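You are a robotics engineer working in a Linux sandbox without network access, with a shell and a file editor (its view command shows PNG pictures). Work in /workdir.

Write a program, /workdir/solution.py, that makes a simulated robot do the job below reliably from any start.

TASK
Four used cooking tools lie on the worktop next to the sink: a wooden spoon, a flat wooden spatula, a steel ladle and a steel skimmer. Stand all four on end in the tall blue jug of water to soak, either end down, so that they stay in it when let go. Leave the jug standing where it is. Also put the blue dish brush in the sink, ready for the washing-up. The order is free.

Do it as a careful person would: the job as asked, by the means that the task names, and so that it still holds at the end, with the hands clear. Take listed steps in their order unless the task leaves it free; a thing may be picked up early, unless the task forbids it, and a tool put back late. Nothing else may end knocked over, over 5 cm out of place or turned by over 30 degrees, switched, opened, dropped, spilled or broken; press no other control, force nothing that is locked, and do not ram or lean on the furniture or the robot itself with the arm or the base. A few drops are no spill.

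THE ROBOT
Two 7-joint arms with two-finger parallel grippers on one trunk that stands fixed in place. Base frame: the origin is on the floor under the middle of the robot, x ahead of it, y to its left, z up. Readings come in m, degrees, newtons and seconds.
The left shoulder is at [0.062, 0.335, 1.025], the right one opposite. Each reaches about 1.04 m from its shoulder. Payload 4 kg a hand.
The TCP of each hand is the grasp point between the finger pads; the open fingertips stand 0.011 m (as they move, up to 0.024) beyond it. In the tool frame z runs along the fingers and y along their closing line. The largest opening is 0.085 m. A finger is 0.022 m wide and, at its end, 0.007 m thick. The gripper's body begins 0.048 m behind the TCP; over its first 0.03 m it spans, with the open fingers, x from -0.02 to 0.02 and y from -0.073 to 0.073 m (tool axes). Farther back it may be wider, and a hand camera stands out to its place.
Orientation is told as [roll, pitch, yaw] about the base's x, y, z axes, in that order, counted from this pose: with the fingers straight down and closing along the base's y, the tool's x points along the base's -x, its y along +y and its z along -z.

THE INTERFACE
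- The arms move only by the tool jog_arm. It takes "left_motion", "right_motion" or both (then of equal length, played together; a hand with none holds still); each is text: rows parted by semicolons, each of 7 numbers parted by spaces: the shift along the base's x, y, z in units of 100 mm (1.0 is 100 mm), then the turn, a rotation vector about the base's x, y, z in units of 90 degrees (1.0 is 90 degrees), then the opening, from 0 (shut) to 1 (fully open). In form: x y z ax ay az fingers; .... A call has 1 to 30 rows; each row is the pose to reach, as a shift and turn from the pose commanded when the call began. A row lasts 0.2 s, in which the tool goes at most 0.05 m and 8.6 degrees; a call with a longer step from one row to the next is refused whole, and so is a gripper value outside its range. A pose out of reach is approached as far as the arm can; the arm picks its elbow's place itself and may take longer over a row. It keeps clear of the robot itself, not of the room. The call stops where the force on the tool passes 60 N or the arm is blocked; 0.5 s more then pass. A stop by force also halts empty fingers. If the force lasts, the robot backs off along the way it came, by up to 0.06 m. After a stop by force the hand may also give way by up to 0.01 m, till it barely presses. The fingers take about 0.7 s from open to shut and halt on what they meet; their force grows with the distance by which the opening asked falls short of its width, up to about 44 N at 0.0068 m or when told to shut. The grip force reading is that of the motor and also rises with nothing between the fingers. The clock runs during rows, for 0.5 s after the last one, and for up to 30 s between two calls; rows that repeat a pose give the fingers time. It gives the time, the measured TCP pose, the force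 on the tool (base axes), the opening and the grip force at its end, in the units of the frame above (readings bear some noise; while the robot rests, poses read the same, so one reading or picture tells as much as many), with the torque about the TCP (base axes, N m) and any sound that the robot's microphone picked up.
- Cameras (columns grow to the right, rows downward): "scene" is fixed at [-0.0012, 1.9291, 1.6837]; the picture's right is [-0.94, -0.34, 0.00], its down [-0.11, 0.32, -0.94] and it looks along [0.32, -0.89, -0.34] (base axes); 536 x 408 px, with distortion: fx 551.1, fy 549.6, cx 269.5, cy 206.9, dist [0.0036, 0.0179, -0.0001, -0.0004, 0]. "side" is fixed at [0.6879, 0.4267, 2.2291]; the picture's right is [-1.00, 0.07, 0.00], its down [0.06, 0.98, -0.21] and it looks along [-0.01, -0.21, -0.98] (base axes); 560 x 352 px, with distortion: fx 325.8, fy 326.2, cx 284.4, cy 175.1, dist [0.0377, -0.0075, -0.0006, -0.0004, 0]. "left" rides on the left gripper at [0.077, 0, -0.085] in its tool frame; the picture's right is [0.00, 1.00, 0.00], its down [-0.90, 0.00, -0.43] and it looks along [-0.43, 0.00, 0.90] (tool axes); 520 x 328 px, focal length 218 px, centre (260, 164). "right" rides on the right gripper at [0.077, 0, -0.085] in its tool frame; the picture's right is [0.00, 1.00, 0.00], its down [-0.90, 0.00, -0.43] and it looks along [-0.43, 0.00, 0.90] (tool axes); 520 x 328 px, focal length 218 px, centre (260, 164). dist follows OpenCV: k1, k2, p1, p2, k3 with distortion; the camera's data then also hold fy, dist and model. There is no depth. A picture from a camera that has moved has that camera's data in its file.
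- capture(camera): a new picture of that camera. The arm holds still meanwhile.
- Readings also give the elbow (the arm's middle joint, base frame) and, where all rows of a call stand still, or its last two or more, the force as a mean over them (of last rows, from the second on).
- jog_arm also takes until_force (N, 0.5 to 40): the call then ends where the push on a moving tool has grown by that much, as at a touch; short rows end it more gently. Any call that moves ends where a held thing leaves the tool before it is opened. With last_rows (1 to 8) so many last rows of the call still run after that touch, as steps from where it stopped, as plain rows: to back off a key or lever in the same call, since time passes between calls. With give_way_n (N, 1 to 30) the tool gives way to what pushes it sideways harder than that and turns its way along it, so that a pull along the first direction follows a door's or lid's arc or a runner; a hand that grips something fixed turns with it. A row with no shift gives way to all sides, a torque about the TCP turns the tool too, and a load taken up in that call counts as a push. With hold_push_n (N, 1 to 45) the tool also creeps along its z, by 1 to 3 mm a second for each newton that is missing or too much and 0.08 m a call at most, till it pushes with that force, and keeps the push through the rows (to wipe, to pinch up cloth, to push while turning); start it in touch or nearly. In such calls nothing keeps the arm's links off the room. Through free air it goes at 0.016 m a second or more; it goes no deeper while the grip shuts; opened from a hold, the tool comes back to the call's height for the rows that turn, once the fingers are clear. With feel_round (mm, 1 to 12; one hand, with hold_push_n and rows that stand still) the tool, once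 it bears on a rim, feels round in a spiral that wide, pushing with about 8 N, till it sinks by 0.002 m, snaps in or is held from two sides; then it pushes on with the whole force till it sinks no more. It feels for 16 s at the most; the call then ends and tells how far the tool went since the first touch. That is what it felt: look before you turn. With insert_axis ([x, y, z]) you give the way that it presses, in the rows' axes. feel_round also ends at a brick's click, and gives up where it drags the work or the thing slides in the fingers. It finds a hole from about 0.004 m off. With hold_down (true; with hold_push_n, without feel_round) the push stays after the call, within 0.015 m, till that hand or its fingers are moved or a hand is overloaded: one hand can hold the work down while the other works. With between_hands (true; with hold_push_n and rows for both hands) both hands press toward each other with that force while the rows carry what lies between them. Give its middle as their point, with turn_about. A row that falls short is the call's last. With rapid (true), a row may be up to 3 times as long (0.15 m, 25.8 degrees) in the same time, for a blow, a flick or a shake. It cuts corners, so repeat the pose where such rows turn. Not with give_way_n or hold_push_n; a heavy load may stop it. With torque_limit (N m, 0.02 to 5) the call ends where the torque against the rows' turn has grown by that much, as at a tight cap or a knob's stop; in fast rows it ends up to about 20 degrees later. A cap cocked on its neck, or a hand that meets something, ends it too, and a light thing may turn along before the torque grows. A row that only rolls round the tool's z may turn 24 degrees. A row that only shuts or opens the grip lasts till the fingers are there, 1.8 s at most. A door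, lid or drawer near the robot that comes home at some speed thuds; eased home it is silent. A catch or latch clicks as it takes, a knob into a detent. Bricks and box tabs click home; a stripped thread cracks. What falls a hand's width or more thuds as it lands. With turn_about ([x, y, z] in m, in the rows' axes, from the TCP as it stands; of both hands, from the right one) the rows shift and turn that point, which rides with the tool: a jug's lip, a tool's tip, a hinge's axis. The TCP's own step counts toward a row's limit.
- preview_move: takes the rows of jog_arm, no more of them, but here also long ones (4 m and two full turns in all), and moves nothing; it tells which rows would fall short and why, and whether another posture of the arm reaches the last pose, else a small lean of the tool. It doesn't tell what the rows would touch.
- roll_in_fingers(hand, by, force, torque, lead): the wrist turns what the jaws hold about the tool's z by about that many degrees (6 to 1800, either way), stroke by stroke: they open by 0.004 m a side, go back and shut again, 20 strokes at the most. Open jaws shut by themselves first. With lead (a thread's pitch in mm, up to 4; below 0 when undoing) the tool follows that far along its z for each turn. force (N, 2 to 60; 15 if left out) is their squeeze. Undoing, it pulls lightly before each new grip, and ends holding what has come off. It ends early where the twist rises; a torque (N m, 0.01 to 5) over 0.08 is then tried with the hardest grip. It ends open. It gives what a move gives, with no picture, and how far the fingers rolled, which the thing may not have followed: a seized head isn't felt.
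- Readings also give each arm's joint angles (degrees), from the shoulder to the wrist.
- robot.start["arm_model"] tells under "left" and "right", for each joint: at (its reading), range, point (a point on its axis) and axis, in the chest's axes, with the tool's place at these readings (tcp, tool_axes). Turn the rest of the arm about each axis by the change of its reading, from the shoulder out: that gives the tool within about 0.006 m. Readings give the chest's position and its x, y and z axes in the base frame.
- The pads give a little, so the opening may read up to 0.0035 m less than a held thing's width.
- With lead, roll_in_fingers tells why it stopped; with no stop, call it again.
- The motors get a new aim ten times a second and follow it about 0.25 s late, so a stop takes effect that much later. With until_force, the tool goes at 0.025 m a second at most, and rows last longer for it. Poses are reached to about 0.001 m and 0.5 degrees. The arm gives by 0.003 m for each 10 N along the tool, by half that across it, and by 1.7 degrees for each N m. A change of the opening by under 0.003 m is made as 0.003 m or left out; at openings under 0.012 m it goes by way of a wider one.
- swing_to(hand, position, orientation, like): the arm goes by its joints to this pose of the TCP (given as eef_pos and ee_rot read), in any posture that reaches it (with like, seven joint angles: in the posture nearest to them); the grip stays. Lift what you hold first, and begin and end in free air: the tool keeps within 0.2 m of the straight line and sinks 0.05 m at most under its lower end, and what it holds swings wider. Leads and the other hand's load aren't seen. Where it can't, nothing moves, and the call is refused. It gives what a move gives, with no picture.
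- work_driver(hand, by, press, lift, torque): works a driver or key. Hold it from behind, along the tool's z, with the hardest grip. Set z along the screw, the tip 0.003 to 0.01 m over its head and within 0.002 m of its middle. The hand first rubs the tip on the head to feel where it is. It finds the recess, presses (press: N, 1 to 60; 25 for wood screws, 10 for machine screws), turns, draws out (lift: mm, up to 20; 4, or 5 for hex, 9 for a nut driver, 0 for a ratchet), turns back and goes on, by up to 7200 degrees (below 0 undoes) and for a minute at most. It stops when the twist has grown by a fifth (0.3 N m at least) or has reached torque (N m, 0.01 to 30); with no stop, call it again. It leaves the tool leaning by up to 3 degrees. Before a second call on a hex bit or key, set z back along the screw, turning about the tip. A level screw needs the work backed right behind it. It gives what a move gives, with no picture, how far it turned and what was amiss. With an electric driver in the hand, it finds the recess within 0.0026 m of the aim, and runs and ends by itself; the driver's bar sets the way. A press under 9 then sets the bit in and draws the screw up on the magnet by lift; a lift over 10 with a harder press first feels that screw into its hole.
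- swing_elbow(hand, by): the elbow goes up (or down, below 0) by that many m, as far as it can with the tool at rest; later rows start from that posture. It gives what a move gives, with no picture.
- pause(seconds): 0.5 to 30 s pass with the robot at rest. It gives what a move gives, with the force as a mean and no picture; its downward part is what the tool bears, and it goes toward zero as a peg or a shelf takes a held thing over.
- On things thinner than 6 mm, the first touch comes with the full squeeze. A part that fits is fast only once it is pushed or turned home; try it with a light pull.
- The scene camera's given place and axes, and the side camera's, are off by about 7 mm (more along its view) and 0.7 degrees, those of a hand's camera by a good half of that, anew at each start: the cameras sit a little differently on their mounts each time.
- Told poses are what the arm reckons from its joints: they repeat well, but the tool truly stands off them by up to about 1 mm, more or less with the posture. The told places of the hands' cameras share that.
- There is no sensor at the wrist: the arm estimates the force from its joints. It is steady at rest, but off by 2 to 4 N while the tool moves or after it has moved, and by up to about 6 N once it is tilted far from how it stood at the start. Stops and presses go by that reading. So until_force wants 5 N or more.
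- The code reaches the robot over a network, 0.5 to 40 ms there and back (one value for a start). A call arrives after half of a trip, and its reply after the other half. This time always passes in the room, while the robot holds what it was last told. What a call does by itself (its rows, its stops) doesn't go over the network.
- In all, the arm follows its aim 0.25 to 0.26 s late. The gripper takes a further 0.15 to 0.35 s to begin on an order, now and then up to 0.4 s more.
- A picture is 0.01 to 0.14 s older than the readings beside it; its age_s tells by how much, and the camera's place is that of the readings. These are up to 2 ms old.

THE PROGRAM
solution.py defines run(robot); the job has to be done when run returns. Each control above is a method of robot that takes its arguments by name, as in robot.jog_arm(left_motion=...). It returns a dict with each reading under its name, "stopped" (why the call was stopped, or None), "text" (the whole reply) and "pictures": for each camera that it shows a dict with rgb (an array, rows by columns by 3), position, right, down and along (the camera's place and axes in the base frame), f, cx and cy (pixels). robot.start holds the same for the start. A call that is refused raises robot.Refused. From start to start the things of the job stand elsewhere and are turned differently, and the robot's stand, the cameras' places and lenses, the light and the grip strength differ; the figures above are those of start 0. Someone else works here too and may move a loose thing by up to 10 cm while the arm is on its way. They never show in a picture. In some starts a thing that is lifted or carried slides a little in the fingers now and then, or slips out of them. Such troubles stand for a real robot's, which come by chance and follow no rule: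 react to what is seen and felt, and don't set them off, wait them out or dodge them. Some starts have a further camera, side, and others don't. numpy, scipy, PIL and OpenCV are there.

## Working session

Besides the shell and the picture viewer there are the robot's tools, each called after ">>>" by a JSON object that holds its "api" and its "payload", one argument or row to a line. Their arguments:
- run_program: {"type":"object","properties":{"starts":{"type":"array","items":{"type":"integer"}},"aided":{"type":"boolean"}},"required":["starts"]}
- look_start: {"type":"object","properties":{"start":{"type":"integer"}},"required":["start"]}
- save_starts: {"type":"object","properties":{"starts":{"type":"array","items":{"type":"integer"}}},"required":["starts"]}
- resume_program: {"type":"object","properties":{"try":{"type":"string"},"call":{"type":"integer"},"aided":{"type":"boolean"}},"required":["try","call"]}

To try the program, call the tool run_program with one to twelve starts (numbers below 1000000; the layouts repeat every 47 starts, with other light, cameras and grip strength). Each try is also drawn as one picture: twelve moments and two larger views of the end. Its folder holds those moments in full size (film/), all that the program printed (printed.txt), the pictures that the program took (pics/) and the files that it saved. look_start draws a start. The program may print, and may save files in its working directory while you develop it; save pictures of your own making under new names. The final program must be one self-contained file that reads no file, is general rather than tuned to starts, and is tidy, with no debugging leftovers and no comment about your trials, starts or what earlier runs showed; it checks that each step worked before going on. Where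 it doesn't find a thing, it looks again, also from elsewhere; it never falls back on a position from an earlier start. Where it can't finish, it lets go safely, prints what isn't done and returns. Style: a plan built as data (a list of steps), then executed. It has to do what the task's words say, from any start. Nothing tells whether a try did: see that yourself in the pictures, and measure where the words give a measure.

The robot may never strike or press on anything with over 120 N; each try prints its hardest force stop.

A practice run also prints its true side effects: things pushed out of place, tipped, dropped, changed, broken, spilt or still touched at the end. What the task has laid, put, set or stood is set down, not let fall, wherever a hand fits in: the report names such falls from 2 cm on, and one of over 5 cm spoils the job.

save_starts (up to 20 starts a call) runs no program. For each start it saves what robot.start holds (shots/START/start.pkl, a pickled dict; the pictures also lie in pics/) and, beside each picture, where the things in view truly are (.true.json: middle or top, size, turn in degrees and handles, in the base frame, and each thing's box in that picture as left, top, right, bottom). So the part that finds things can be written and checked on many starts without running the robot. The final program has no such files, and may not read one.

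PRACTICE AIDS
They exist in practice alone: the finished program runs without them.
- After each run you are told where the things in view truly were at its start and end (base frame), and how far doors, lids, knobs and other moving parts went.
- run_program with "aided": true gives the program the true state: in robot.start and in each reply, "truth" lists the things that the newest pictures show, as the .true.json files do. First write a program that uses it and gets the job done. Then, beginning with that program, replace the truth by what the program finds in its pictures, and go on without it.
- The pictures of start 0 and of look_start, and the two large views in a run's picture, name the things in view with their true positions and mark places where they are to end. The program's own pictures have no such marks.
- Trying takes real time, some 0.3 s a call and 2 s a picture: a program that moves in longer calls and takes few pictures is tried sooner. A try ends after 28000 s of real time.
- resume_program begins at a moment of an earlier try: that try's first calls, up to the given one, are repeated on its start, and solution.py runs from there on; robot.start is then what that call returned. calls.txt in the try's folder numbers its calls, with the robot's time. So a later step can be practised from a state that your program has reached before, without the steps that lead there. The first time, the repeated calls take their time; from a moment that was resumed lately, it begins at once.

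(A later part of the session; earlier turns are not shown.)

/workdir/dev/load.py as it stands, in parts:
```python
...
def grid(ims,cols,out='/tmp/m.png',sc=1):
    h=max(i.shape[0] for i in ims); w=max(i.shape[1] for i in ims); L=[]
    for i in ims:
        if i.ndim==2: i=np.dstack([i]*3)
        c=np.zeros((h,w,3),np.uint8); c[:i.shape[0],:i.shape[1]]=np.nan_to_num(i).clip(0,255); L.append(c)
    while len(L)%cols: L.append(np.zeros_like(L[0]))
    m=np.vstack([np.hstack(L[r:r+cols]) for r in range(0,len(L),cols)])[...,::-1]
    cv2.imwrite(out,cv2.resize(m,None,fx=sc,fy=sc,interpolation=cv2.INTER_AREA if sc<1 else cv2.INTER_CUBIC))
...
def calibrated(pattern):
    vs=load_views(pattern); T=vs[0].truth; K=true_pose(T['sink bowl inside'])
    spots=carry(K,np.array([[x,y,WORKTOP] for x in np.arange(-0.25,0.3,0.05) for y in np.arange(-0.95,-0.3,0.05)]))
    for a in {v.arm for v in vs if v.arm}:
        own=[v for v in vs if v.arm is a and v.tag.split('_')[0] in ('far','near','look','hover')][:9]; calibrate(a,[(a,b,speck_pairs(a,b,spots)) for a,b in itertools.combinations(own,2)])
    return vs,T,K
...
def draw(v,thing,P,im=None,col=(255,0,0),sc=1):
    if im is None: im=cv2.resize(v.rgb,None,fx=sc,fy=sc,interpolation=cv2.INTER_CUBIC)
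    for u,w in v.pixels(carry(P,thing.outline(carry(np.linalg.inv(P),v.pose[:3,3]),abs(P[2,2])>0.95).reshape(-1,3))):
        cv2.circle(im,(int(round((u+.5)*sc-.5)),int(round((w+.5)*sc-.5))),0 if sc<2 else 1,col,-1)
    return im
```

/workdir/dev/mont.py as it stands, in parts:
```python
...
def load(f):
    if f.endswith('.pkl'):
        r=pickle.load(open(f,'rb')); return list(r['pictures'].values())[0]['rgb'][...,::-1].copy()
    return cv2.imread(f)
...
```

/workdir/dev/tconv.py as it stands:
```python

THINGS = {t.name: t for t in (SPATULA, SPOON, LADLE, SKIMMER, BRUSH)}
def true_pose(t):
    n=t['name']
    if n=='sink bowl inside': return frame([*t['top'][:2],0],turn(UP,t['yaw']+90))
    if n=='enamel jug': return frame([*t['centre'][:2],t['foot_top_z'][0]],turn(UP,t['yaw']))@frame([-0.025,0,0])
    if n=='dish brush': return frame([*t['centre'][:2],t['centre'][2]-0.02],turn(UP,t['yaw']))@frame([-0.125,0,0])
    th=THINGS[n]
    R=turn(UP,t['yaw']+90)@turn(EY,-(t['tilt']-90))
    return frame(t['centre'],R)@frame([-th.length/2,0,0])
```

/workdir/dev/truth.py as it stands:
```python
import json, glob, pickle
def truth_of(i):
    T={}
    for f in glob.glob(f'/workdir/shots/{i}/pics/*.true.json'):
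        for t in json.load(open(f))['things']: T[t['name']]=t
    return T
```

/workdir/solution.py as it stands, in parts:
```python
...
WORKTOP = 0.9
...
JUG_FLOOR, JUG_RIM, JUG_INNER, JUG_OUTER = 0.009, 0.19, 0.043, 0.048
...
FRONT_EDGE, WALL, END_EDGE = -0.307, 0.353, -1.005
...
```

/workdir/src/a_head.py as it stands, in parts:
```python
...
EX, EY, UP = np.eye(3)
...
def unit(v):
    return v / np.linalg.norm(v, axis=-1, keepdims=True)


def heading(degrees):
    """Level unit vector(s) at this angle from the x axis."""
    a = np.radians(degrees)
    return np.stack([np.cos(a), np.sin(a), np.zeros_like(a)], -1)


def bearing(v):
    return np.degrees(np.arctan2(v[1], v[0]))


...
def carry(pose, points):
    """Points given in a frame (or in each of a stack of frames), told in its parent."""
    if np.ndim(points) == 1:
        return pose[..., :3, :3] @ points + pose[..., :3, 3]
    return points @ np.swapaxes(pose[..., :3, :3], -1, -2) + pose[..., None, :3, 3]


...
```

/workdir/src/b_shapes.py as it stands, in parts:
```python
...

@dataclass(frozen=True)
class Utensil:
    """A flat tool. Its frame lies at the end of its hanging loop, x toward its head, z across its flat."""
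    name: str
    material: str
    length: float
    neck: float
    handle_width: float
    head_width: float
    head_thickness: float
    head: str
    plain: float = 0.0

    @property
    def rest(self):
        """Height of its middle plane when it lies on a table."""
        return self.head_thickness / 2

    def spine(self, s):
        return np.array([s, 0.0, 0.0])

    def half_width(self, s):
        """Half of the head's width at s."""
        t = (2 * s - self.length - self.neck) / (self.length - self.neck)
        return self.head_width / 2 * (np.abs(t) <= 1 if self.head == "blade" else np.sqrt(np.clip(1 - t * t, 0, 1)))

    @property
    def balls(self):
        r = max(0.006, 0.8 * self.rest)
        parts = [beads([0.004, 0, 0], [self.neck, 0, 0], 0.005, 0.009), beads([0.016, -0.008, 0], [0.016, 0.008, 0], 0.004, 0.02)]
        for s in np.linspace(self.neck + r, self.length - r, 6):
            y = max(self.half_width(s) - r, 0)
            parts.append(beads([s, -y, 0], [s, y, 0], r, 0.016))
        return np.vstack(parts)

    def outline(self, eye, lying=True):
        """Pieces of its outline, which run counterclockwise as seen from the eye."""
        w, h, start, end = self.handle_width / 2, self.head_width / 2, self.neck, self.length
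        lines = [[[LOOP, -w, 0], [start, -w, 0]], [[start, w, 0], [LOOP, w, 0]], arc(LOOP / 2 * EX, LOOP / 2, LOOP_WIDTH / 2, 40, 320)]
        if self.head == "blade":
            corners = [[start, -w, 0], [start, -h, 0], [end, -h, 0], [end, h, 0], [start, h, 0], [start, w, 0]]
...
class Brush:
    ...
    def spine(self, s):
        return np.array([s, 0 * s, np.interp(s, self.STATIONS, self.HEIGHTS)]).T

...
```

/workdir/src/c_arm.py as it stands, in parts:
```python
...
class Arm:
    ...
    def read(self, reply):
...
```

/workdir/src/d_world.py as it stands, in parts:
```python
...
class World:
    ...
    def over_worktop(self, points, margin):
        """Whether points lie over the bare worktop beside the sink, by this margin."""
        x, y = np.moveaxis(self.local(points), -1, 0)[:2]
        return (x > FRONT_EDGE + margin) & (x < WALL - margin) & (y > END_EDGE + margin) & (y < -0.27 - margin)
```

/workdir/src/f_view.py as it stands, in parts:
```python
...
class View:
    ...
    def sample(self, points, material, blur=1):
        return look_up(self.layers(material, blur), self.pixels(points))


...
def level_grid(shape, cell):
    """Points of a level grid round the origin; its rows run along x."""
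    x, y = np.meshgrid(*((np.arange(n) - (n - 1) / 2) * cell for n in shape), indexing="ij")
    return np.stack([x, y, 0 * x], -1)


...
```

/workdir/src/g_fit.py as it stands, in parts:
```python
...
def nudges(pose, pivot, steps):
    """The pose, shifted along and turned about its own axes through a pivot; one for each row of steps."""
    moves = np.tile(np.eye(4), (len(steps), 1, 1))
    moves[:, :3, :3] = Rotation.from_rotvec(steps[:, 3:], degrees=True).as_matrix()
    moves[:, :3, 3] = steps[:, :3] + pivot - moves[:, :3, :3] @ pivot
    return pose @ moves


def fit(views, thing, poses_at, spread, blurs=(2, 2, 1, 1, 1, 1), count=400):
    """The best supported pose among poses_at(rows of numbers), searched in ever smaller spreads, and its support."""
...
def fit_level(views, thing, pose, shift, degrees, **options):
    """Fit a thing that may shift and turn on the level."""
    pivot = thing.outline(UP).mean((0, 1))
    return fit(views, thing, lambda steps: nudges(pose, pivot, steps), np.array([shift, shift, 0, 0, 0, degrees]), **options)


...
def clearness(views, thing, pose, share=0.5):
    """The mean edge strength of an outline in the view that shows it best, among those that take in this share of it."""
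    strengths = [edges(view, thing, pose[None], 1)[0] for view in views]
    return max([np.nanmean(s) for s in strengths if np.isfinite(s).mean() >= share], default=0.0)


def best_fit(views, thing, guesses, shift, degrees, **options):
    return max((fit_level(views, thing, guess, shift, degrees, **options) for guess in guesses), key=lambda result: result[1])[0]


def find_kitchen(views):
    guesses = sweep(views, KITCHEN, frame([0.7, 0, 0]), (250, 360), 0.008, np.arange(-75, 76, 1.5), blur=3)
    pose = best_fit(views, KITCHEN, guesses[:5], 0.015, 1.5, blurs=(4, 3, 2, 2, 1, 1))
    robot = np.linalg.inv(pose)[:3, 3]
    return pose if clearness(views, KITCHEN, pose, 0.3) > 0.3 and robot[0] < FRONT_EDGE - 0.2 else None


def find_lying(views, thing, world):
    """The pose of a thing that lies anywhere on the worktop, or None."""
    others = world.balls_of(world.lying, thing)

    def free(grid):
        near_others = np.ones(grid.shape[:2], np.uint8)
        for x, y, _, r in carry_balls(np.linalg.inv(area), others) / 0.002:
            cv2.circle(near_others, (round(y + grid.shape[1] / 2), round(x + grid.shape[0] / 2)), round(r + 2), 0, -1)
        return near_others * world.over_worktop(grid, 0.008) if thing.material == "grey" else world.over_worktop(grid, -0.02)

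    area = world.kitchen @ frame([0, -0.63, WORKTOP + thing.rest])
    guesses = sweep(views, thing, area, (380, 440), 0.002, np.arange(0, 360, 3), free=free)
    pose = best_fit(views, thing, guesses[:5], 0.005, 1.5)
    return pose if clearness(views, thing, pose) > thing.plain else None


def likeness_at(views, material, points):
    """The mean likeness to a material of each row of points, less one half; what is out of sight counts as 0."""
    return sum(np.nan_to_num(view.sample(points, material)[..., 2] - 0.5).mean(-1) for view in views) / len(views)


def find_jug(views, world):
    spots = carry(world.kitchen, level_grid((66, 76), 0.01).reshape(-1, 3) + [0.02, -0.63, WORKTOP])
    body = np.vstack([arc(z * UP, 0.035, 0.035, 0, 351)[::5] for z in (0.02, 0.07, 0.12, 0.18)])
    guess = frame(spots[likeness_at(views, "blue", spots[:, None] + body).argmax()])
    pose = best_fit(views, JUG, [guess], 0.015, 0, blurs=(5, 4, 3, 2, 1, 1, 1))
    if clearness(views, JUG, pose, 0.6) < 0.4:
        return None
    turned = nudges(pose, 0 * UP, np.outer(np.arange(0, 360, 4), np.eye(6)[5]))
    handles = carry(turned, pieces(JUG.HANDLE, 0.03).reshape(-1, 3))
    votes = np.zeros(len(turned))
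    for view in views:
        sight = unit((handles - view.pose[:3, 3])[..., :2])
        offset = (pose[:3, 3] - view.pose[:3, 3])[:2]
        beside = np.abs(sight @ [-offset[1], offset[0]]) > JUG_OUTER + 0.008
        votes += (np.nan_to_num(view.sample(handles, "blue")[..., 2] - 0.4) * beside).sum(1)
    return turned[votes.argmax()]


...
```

```bash
cd /workdir; python3 - <<'E'
s=open('/workdir/src/g_fit.py').read()
s=s.replace('''    pivot = thing.outline(UP).mean((0, 1))
    return fit(views, thing, lambda steps: nudges(pose, pivot, steps), np.array([shift, shift, 0, 0, 0, degrees]), **options)
''','''    pivot = thing.outline(UP).mean((0, 1))
    return fit(views, thing, lambda steps: nudges(pose, pivot, steps), np.array([*shift, 0, 0, 0, degrees]), **options)
''')
s=s.replace("guesses[:5], 0.015, 1.5, blurs","guesses[:5], (0.015, 0.015), 1.5, blurs").replace("guesses[:5], 0.005, 1.5)","guesses[:5], (0.015, 0.004), 1.5)").replace("[guess], 0.015, 0,","[guess], (0.015, 0.015), 0,")
s=s.replace('''    pose = best_fit(views, KITCHEN, guesses[:5], (0.015, 0.015), 1.5, blurs=(4, 3, 2, 2, 1, 1))
    robot = np.linalg.inv(pose)[:3, 3]
    return pose if clearness(views, KITCHEN, pose, 0.3) > 0.3 and robot[0] < FRONT_EDGE - 0.2 else None
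''','''    top = level_grid((8, 9), 0.07).reshape(-1, 3) + [0.02, -0.63, WORKTOP]
    guesses = [guess for guess in guesses if np.linalg.inv(guess)[0, 3] < FRONT_EDGE - 0.2
               and likeness_at(views, "grey", carry(guess, top)[None])[0] > 0.25 / len(views)]
    if not guesses:
        return None
    pose = best_fit(views, KITCHEN, guesses[:4], (0.015, 0.015), 1.5, blurs=(4, 3, 2, 2, 1, 1))
    return pose if clearness(views, KITCHEN, pose, 0.3) > 0.35 else None
''')
s=s.replace('''near_others * world.over_worktop(grid, 0.008) if thing.material == "grey" else world.over_worktop(grid, -0.02)''','''near_others * world.over_worktop(grid, 0.008 if thing.material == "grey" else -0.06)''')
s=s.replace('''view.sample(handles, "blue")[..., 2] - 0.4''','''view.sample(handles, "blue", 3)[..., 2] - 0.25''')
s+='''

@dataclass(frozen=True)
class Head:
    """The part of a tool that shows above the fingers, or above the jug."""
    tool: Utensil

    @property
    def material(self):
        return self.tool.material

    def outline(self, eye, lying=False):
        outline = self.tool.outline(eye, lying)
        return outline[outline[:, 0, 0] > 0.2]


def find_held(view, tool, pose, grip):
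    """The pose of a held tool, which may have slid along the fingers or turned between them; None if it is unclear."""
    spread = np.array([0.008, 0.001, 0.002, 1.0, 3.0, 0.5])
    pose, _ = fit([view], Head(tool), lambda steps: nudges(pose, grip, steps), spread, blurs=(6, 5, 4, 3, 2, 2), count=900)
    return pose if clearness([view], Head(tool), pose, 0.3) > 0.0 else None


def leaning(jug, angles):
    """Poses of a tool that stands in the jug, for rows of: where it rests on the rim, how far askew its foot is, its twist."""
    toward, askew, twist = np.transpose(angles)
    feet = jug[:3, 3] + JUG_FLOOR * UP - (JUG_INNER - 0.007) * heading(toward + askew)
    x = unit(jug[:3, 3] + JUG_RIM * UP + (JUG_INNER - 0.004) * heading(toward) - feet)
    y = unit(np.cross(heading(twist), x))
    poses = np.tile(np.eye(4), (len(x), 1, 1))
    poses[:, :3] = np.stack([x, y, np.cross(x, y), feet], -1)
    return poses


def find_soaking(views, tool, jug, pose):
    """The pose of a tool that stands in the jug near this pose; None if it does not show there."""
    angles = np.array([bearing(pose[:3, 0]), 0, bearing(pose[:3, 2])])
    pose, _ = fit(views, Head(tool), lambda steps: nudges(leaning(jug, angles + steps[:, :3]), tool.neck * EX, steps[:, 3:]),
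                  np.array([35, 30, 35, 0.005, 0.003, 0.003, 0, 0, 0]), blurs=(4, 3, 2, 2, 1, 1), count=1500)
    return pose if clearness(views, Head(tool), pose) > 0.0 else None
'''
open('/workdir/src/g_fit.py','w').write(s)
E
cat > /tmp/t2.py <<'E'
exec(open('/workdir/dev/load.py').read())
np.set_printoptions(precision=1)
ims=[]
for r in ('009_start2','009_start9'):
    vs,T,K=calibrated(f'runs/{r}/cap_*'); print(r,[v.arm.mount[:3,3]*1000 for v in vs[:1]])
    for v in vs:
        if '_' not in v.tag: continue
        kind,n=v.tag.split('_'); th=[t for t in THINGS.values() if t.name.endswith(n)][0]
        if kind=='shut': hold=np.linalg.inv(v.tcp)@true_pose(v.truth[th.name])
        if kind in('shut','jugview','entry','lean') and v.width>0.005 and not (r.endswith('9') and int(v.file.split('cap_')[1][:3])>57):
            P0=v.tcp@hold; grip=th.spine(th.neck-0.017); P=find_held(v,th,P0,grip); d=np.linalg.inv(P0)@P
            c=np.linalg.inv(P0)[:3,:3]@(np.array(v.truth[th.name]['centre'])-carry(P0,th.length/2*EX))
            print(v.tag,'loop',d[:3,3]*1000,'centre',(carry(d,th.length/2*EX)-th.length/2*EX)*1000,'true',c*1000,'rot',Rotation.from_matrix(d[:3,:3]).as_rotvec(degrees=True),'%.2f'%clearness([v],Head(th),P,0.3))
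            if kind=='entry': ims.append(draw(v,Head(th),P))
grid(ims,3)
E
time python3 /tmp/t2.py
```

```text
009_start2 [array([-1.7, -2. ,  2.5])]
shut_spatula loop [-5.3  0.4 -2. ] centre [-5.3  0.4 -1.3] true [-0. -0. -0.] rot [-0.7 -0.2 -0. ] 0.72
jugview_spatula loop [-4. -2. -0.] centre [-4.  -1.5 -0.5] true [-0.7  0.   0. ] rot [-0.4  0.2  0.2] 0.77
entry_spatula loop [-5.9 -2.3 -8. ] centre [-6.  -1.6 -3.9] true [-0.5 -0.  -0.2] rot [-0.3 -1.5  0.2] 0.79
lean_spatula loop [ -5.4  -1.4 -12.2] centre [-5.5 -1.2 -5.3] true [-0.5  0.7 -0.3] rot [-0.  -2.5  0.1] 0.80
shut_ladle loop [-0.3 -2.6 13.5] centre [-0.5 -2.6  6. ] true [0. 0. 0.] rot [ 1.7  2.7 -0. ] 0.36
jugview_ladle loop [ 5.6 -6.6 37.3] centre [ 2.9 -4.   8.2] true [-0.2 -0.1 -0.5] rot [-1.3 10.6  1.1] 0.44
entry_ladle loop [ 5.  -0.9 30.2] centre [ 3.3 -1.4  7. ] true [-1.1  0.7  0. ] rot [ 0.3  8.4 -0.2] 0.42
lean_ladle loop [ 6.1  0.8 44.2] centre [ 2.5  0.4 10.2] true [-0.5  0.2 -0. ] rot [ 0.9 12.3 -0.3] 0.40
shut_skimmer loop [-2.8  0.2 -5.5] centre [-2.8  0.5 -2.5] true [-0.  0.  0.] rot [ 0.8 -1.   0.1] 0.40
jugview_skimmer loop [-1.7  2.2 -8.6] centre [-1.8 -0.1 -3.4] true [-0.7  0.3  0.2] rot [ 1.5 -1.8 -0.8] 0.51
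entry_skimmer loop [-1.6 -2.9 -9.3] centre [-1.7 -1.8 -3.7] true [-0.9 -0.2 -0.6] rot [ 0.5 -1.9  0.4] 0.51
lean_skimmer loop [-1.7 -1.4 -2.8] centre [-1.7 -1.4 -2.1] true [-0.5  0.5  1.3] rot [ 0.2 -0.3 -0. ] 0.51
shut_spoon loop [-1.8  4.4 -2.6] centre [-1.8  1.8 -2.2] true [-0. -0.  0.] rot [-0.4 -0.1 -1. ] 0.56
jugview_spoon loop [ 3.6  0.5 34.1] centre [ 2.3 -0.9 13.7] true [-0.  -0.  -0.1] rot [ 0.4  7.5 -0.5] 0.58
entry_spoon loop [ 1.4  2.3 21.5] centre [0.9 0.4 9.5] true [-0.6 -0.7 -0. ] rot [ 0.8  4.4 -0.8] 0.63
lean_spoon loop [ 3.7  0.7 40.8] centre [ 1.7 -0.8 15.9] true [-0.7  0.3  2.5] rot [ 0.1  9.2 -0.6] 0.61
009_start9 [array([-2.6, -2.9, -3.9])]
shut_spatula loop [-3.2  0.8 -5.9] centre [-3.3  1.2 -2.8] true [0. 0. 0.] rot [-1.6 -1.1  0.1] 0.51
shut_spatula loop [ 0.3  1.4 -4.5] centre [ 0.3  1.  -2.2] true [-0. -0. -0.] rot [-0.9 -0.8 -0.1] 0.67
jugview_spatula loop [-0.9 -6.3  8.8] centre [-1.  -3.2  3. ] true [ 0.6  0.1 -0.5] rot [-0.4  2.1  1.1] 0.78
entry_spatula loop [-2.  -2.8 -4.2] centre [-2.  -1.3 -2.9] true [-0.2  0.6 -0.2] rot [-1.6 -0.5  0.5] 0.65
shut_ladle loop [-0.4 -2.9 -8. ] centre [-0.4 -2.1 -4.9] true [-0. -0.  0.] rot [ 1.6 -1.1  0.3] 0.31
jugview_ladle loop [ 0.8 -1.  33.5] centre [-1.5 -0.8  6.6] true [-2.2  0.2  2.1] rot [-0.9  9.7  0.1] 0.51
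entry_ladle loop [-7.4 -1.6 35.8] centre [-10.4  -0.9   4.9] true [-12.1   0.   -2. ] rot [ 1.4 11.2  0.1] 0.47
lean_ladle loop [ 7.3 -2.3 21.8] centre [6.3 1.7 4.6] true [-12.6   0.3  -2.1] rot [0.4 6.2 1.4] 0.20
shut_skimmer loop [ 1.  -5.3  8.2] centre [ 0.9 -2.1  6.1] true [ 0. -0. -0.] rot [-0.8  0.7  1.1] 0.42
jugview_skimmer loop [-1.3 -1.  -5.7] centre [-1.3 -0.8 -2.2] true [-0.1  0.1 -0.5] rot [-0.1 -1.2  0.1] 0.57
shut_skimmer loop [-1.5 -0.2 -0.8] centre [-1.5 -0.8 -1.1] true [ 0. -0. -0.] rot [ 0.   0.1 -0.2] 0.44Traceback (most recent call last):
  File "/tmp/t2.py", line 11, in <module>
    P0=v.tcp@hold; grip=th.spine(th.neck-0.017); P=find_held(v,th,P0,grip); d=np.linalg.inv(P0)@P
                                                                              ~~~~~~~~~~~~~~~~~^~
ValueError: matmul: Input operand 1 does not have enough dimensions (has 0, gufunc core with signature (n?,k),(k,m?)->(n?,m?) requires 1)

real	0m6.377s
user	0m6.356s
sys	0m0.256s
```

View /tmp/m.png

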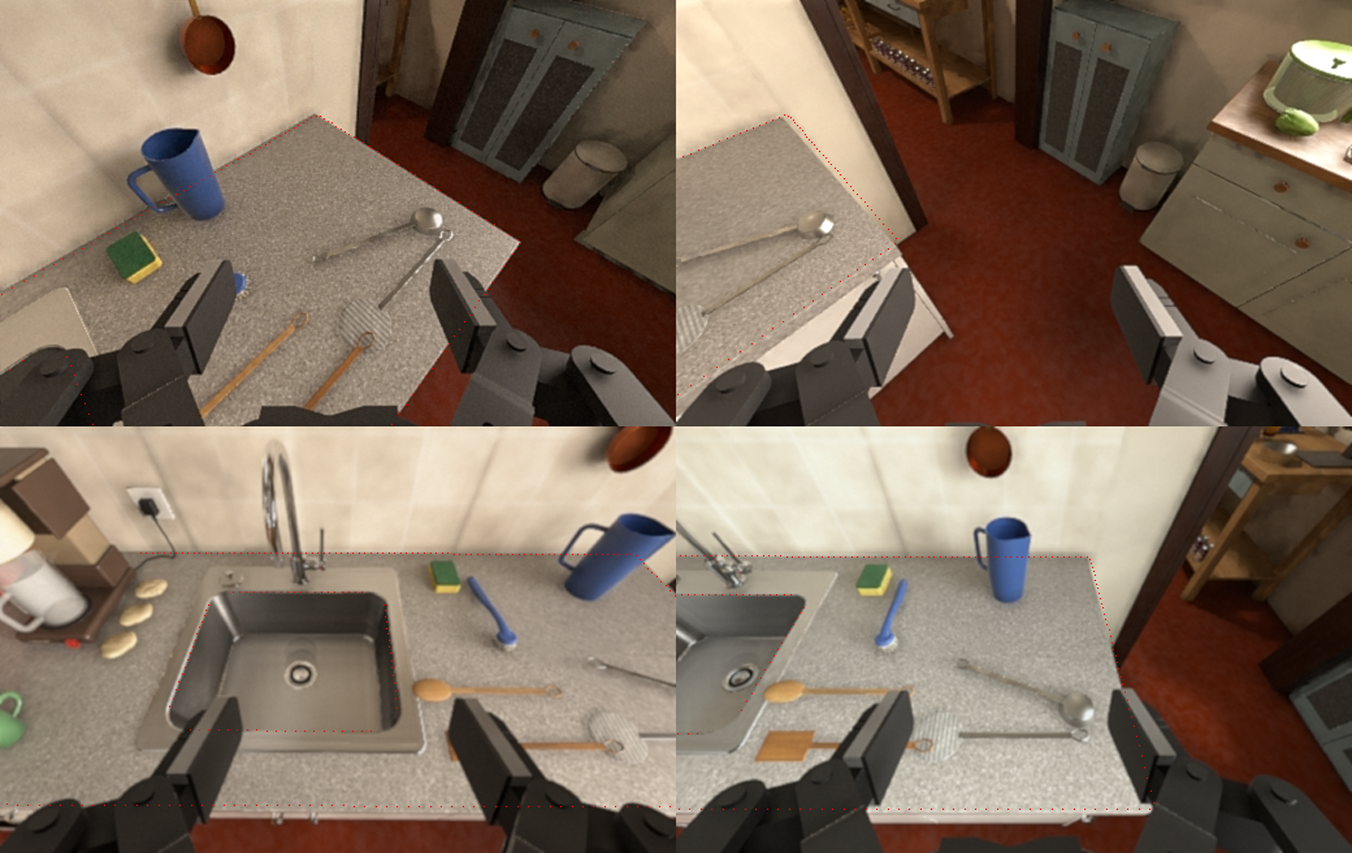

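```bash
cd /workdir; cat > /tmp/t2.py <<'E'
exec(open('/workdir/dev/load.py').read())
np.set_printoptions(precision=1)
ims=[]
for r in ('009_start2','009_start9'):
    vs,T,K=calibrated(f'runs/{r}/cap_*'); print(r,[v.arm.mount[:3,3]*1000 for v in vs[:1]])
    for v in vs:
        if '_' not in v.tag: continue
        kind,n=v.tag.split('_'); th=[t for t in THINGS.values() if t.name.endswith(n)][0]
        num=int(v.file.split('cap_')[1][:3])
        if r.endswith('9') and num>30: continue
        if kind=='shut': hold=np.linalg.inv(v.tcp)@true_pose(v.truth[th.name])
        if kind in('shut','lift','jugview','entry','lean') and v.width>0.005:
            P0=v.tcp@hold; grip=th.spine(th.neck-0.017); s=v.tag.ljust(16)
            for sp in ([0.008,0.001,0,0,3,0],[0.008,0.001,0.002,0,0,0]):
                P,_=fit([v],Head(th),lambda st:nudges(P0,grip,st),np.array(sp),blurs=(6,5,4,3,2,2),count=600); d=np.linalg.inv(P0)@P
                s+=' | grip %s pitch %.1f cl %.2f'%((carry(d,grip)-grip)*1000,Rotation.from_matrix(d[:3,:3]).as_rotvec(degrees=True)[1],clearness([v],Head(th),P,0.3))
            c=np.linalg.inv(P0)[:3,:3]@(np.array(v.truth[th.name]['centre'])-carry(P0,th.length/2*EX))
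            print(s,'true',c*1000)
            if kind=='entry': ims.append(draw(v,Head(th),P0))
grid(ims,3)
E
time python3 /tmp/t2.py
```

```text
009_start2 [array([-1.7, -2. ,  2.5])]
shut_spatula     | grip [-4.7  0.3  0. ] pitch 0.4 cl 0.71 | grip [-5.3  0.3 -0.8] pitch -0.0 cl 0.72 true [-0. -0. -0.]
lift_spatula     | grip [-4.   0.3  0. ] pitch 0.7 cl 0.77 | grip [-4.4  0.3 -1.1] pitch -0.0 cl 0.79 true [ 0.3  0.5 -0.1]
jugview_spatula  | grip [-4.  -1.1  0. ] pitch 0.8 cl 0.76 | grip [-4.1 -1.1 -0.9] pitch -0.0 cl 0.76 true [-0.7  0.   0. ]
entry_spatula    | grip [-4.8 -1.1  0. ] pitch 0.4 cl 0.79 | grip [-5.2 -1.1 -0.8] pitch 0.0 cl 0.79 true [-0.5 -0.  -0.2]
lean_spatula     | grip [-4.7 -0.9  0. ] pitch -0.5 cl 0.74 | grip [-5.2 -1.   0.1] pitch -0.0 cl 0.73 true [-0.5  0.7 -0.3]
shut_ladle       | grip [-1.6 -2.  -0. ] pitch -1.5 cl 0.39 | grip [-1.5 -2.1  1.1] pitch 0.0 cl 0.39 true [0. 0. 0.]
lift_ladle       | grip [ 0.1 -1.9 -0. ] pitch 4.9 cl 0.40 | grip [ 0.  -2.9 -2.3] pitch -0.0 cl 0.37 true [ 0.   0.3 -0.2]
jugview_ladle    | grip [ 0.5 -1.4  0. ] pitch 10.9 cl 0.52 | grip [-2.3 -1.1 -9.1] pitch 0.0 cl 0.43 true [-0.2 -0.1 -0.5]
entry_ladle      | grip [ 3.8 -1.9 -0. ] pitch 11.1 cl 0.37 | grip [ 0.3 -1.1 -9.2] pitch -0.0 cl 0.41 true [-1.1  0.7  0. ]
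lean_ladle       | grip [-6.4 -0.6  0. ] pitch 13.5 cl 0.33 | grip [ -9.1   0.8 -10.8] pitch -0.0 cl 0.32 true [-0.5  0.2 -0. ]
shut_skimmer     | grip [-2.8  0.7 -0. ] pitch 0.7 cl 0.40 | grip [-2.9  0.7 -1.2] pitch 0.0 cl 0.38 true [-0.  0.  0.]
lift_skimmer     | grip [-3.  -0.7 -0. ] pitch 4.0 cl 0.37 | grip [-3.7 -0.7 -3.8] pitch 0.0 cl 0.39 true [-0.2  0.  -0.3]
jugview_skimmer  | grip [-1.7 -1.3  0. ] pitch -0.3 cl 0.50 | grip [-1.7 -1.3  0.1] pitch 0.0 cl 0.49 true [-0.7  0.3  0.2]
entry_skimmer    | grip [-1.7 -0.7  0. ] pitch 0.4 cl 0.47 | grip [-1.8 -0.7 -0.5] pitch -0.0 cl 0.45 true [-0.9 -0.2 -0.6]
lean_skimmer     | grip [-1.5 -1.3 -0. ] pitch 1.2 cl 0.52 | grip [-1.7 -1.4 -1.7] pitch 0.0 cl 0.51 true [-0.5  0.5  1.3]
shut_spoon       | grip [-1.2 -0.3 -0. ] pitch 1.9 cl 0.56 | grip [-1.8 -0.5 -2.3] pitch 0.0 cl 0.54 true [-0. -0.  0.]
lift_spoon       | grip [-1.1 -0.2  0. ] pitch 2.3 cl 0.57 | grip [-1.7 -0.3 -2.3] pitch -0.0 cl 0.57 true [-0.3 -0.1 -0.2]
jugview_spoon    | grip [ 0.  -1.8 -0. ] pitch 2.0 cl 0.57 | grip [-0.5 -1.6 -2.3] pitch -0.0 cl 0.55 true [-0.  -0.  -0.1]
entry_spoon      | grip [-0.4 -1.2  0. ] pitch -0.4 cl 0.61 | grip [-0.4 -1.1 -0.1] pitch -0.0 cl 0.59 true [-0.6 -0.7 -0. ]
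lean_spoon       | grip [-0.4 -2.4  0. ] pitch 4.1 cl 0.53 | grip [-1.7 -2.  -3.2] pitch -0.0 cl 0.58 true [-0.7  0.3  2.5]
009_start9 [array([-2.6, -2.9, -3.9])]
shut_spatula     | grip [-2.9  1.3  0. ] pitch 0.3 cl 0.53 | grip [-3.1  1.3 -0.6] pitch -0.0 cl 0.52 true [0. 0. 0.]
shut_spatula     | grip [0.7 0.6 0. ] pitch 0.2 cl 0.63 | grip [ 0.8  0.6 -0.4] pitch 0.0 cl 0.64 true [-0. -0. -0.]
lift_spatula     | grip [0.9 0.7 0. ] pitch 0.8 cl 0.72 | grip [ 0.9  0.7 -1.3] pitch -0.0 cl 0.73 true [ 0.6 -0.  -0.4]
jugview_spatula  | grip [ 0.3 -0.9  0. ] pitch 1.0 cl 0.70 | grip [ 0.2 -0.8 -0.8] pitch -0.0 cl 0.66 true [ 0.6  0.1 -0.5]
entry_spatula    | grip [-2.  -0.5 -0. ] pitch 1.3 cl 0.57 | grip [-2.1 -0.4 -1.9] pitch -0.0 cl 0.59 true [-0.2  0.6 -0.2]
shut_ladle       | grip [-0.4 -1.4 -0. ] pitch 2.5 cl 0.38 | grip [-0.4 -1.4 -3.3] pitch 0.0 cl 0.31 true [-0. -0.  0.]
lift_ladle       | grip [-1.3 -1.4 -0. ] pitch 3.6 cl 0.34 | grip [-2.  -2.3 -1.2] pitch 0.0 cl 0.33 true [-0.8 -0.  -0. ]
jugview_ladle    | grip [-2.5 -1.4 -0. ] pitch 11.7 cl 0.46 | grip [ -4.8  -0.1 -10.7] pitch 0.0 cl 0.38 true [-2.2  0.2  2.1]
entry_ladle      | grip [ 8.  -2.7  0. ] pitch 8.0 cl 0.23 | grip [ 6.1 -2.7 -6.5] pitch -0.0 cl 0.22 true [-12.1   0.   -2. ]
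lean_ladle       | grip [ 8.1  3.1 -0. ] pitch 2.1 cl 0.17 | grip [ 8.1  2.4 -0.2] pitch -0.0 cl 0.17 true [-12.6   0.3  -2.1]
shut_skimmer     | grip [ 0.5 -0.4  0. ] pitch -4.7 cl 0.36 | grip [ 1.1 -0.4  5.7] pitch 0.0 cl 0.42 true [ 0. -0. -0.]
lift_skimmer     | grip [-1.5 -0.5 -0. ] pitch 3.6 cl 0.40 | grip [-2.2 -0.6 -4.1] pitch -0.0 cl 0.38 true [ 0.1  0.3 -0.5]
jugview_skimmer  | grip [-1.4 -0.8  0. ] pitch -0.0 cl 0.57 | grip [-1.3 -0.7 -0.2] pitch 0.0 cl 0.56 true [-0.1  0.1 -0.5]
real	0m7.346s
user	0m7.284s
sys	0m0.260s
```

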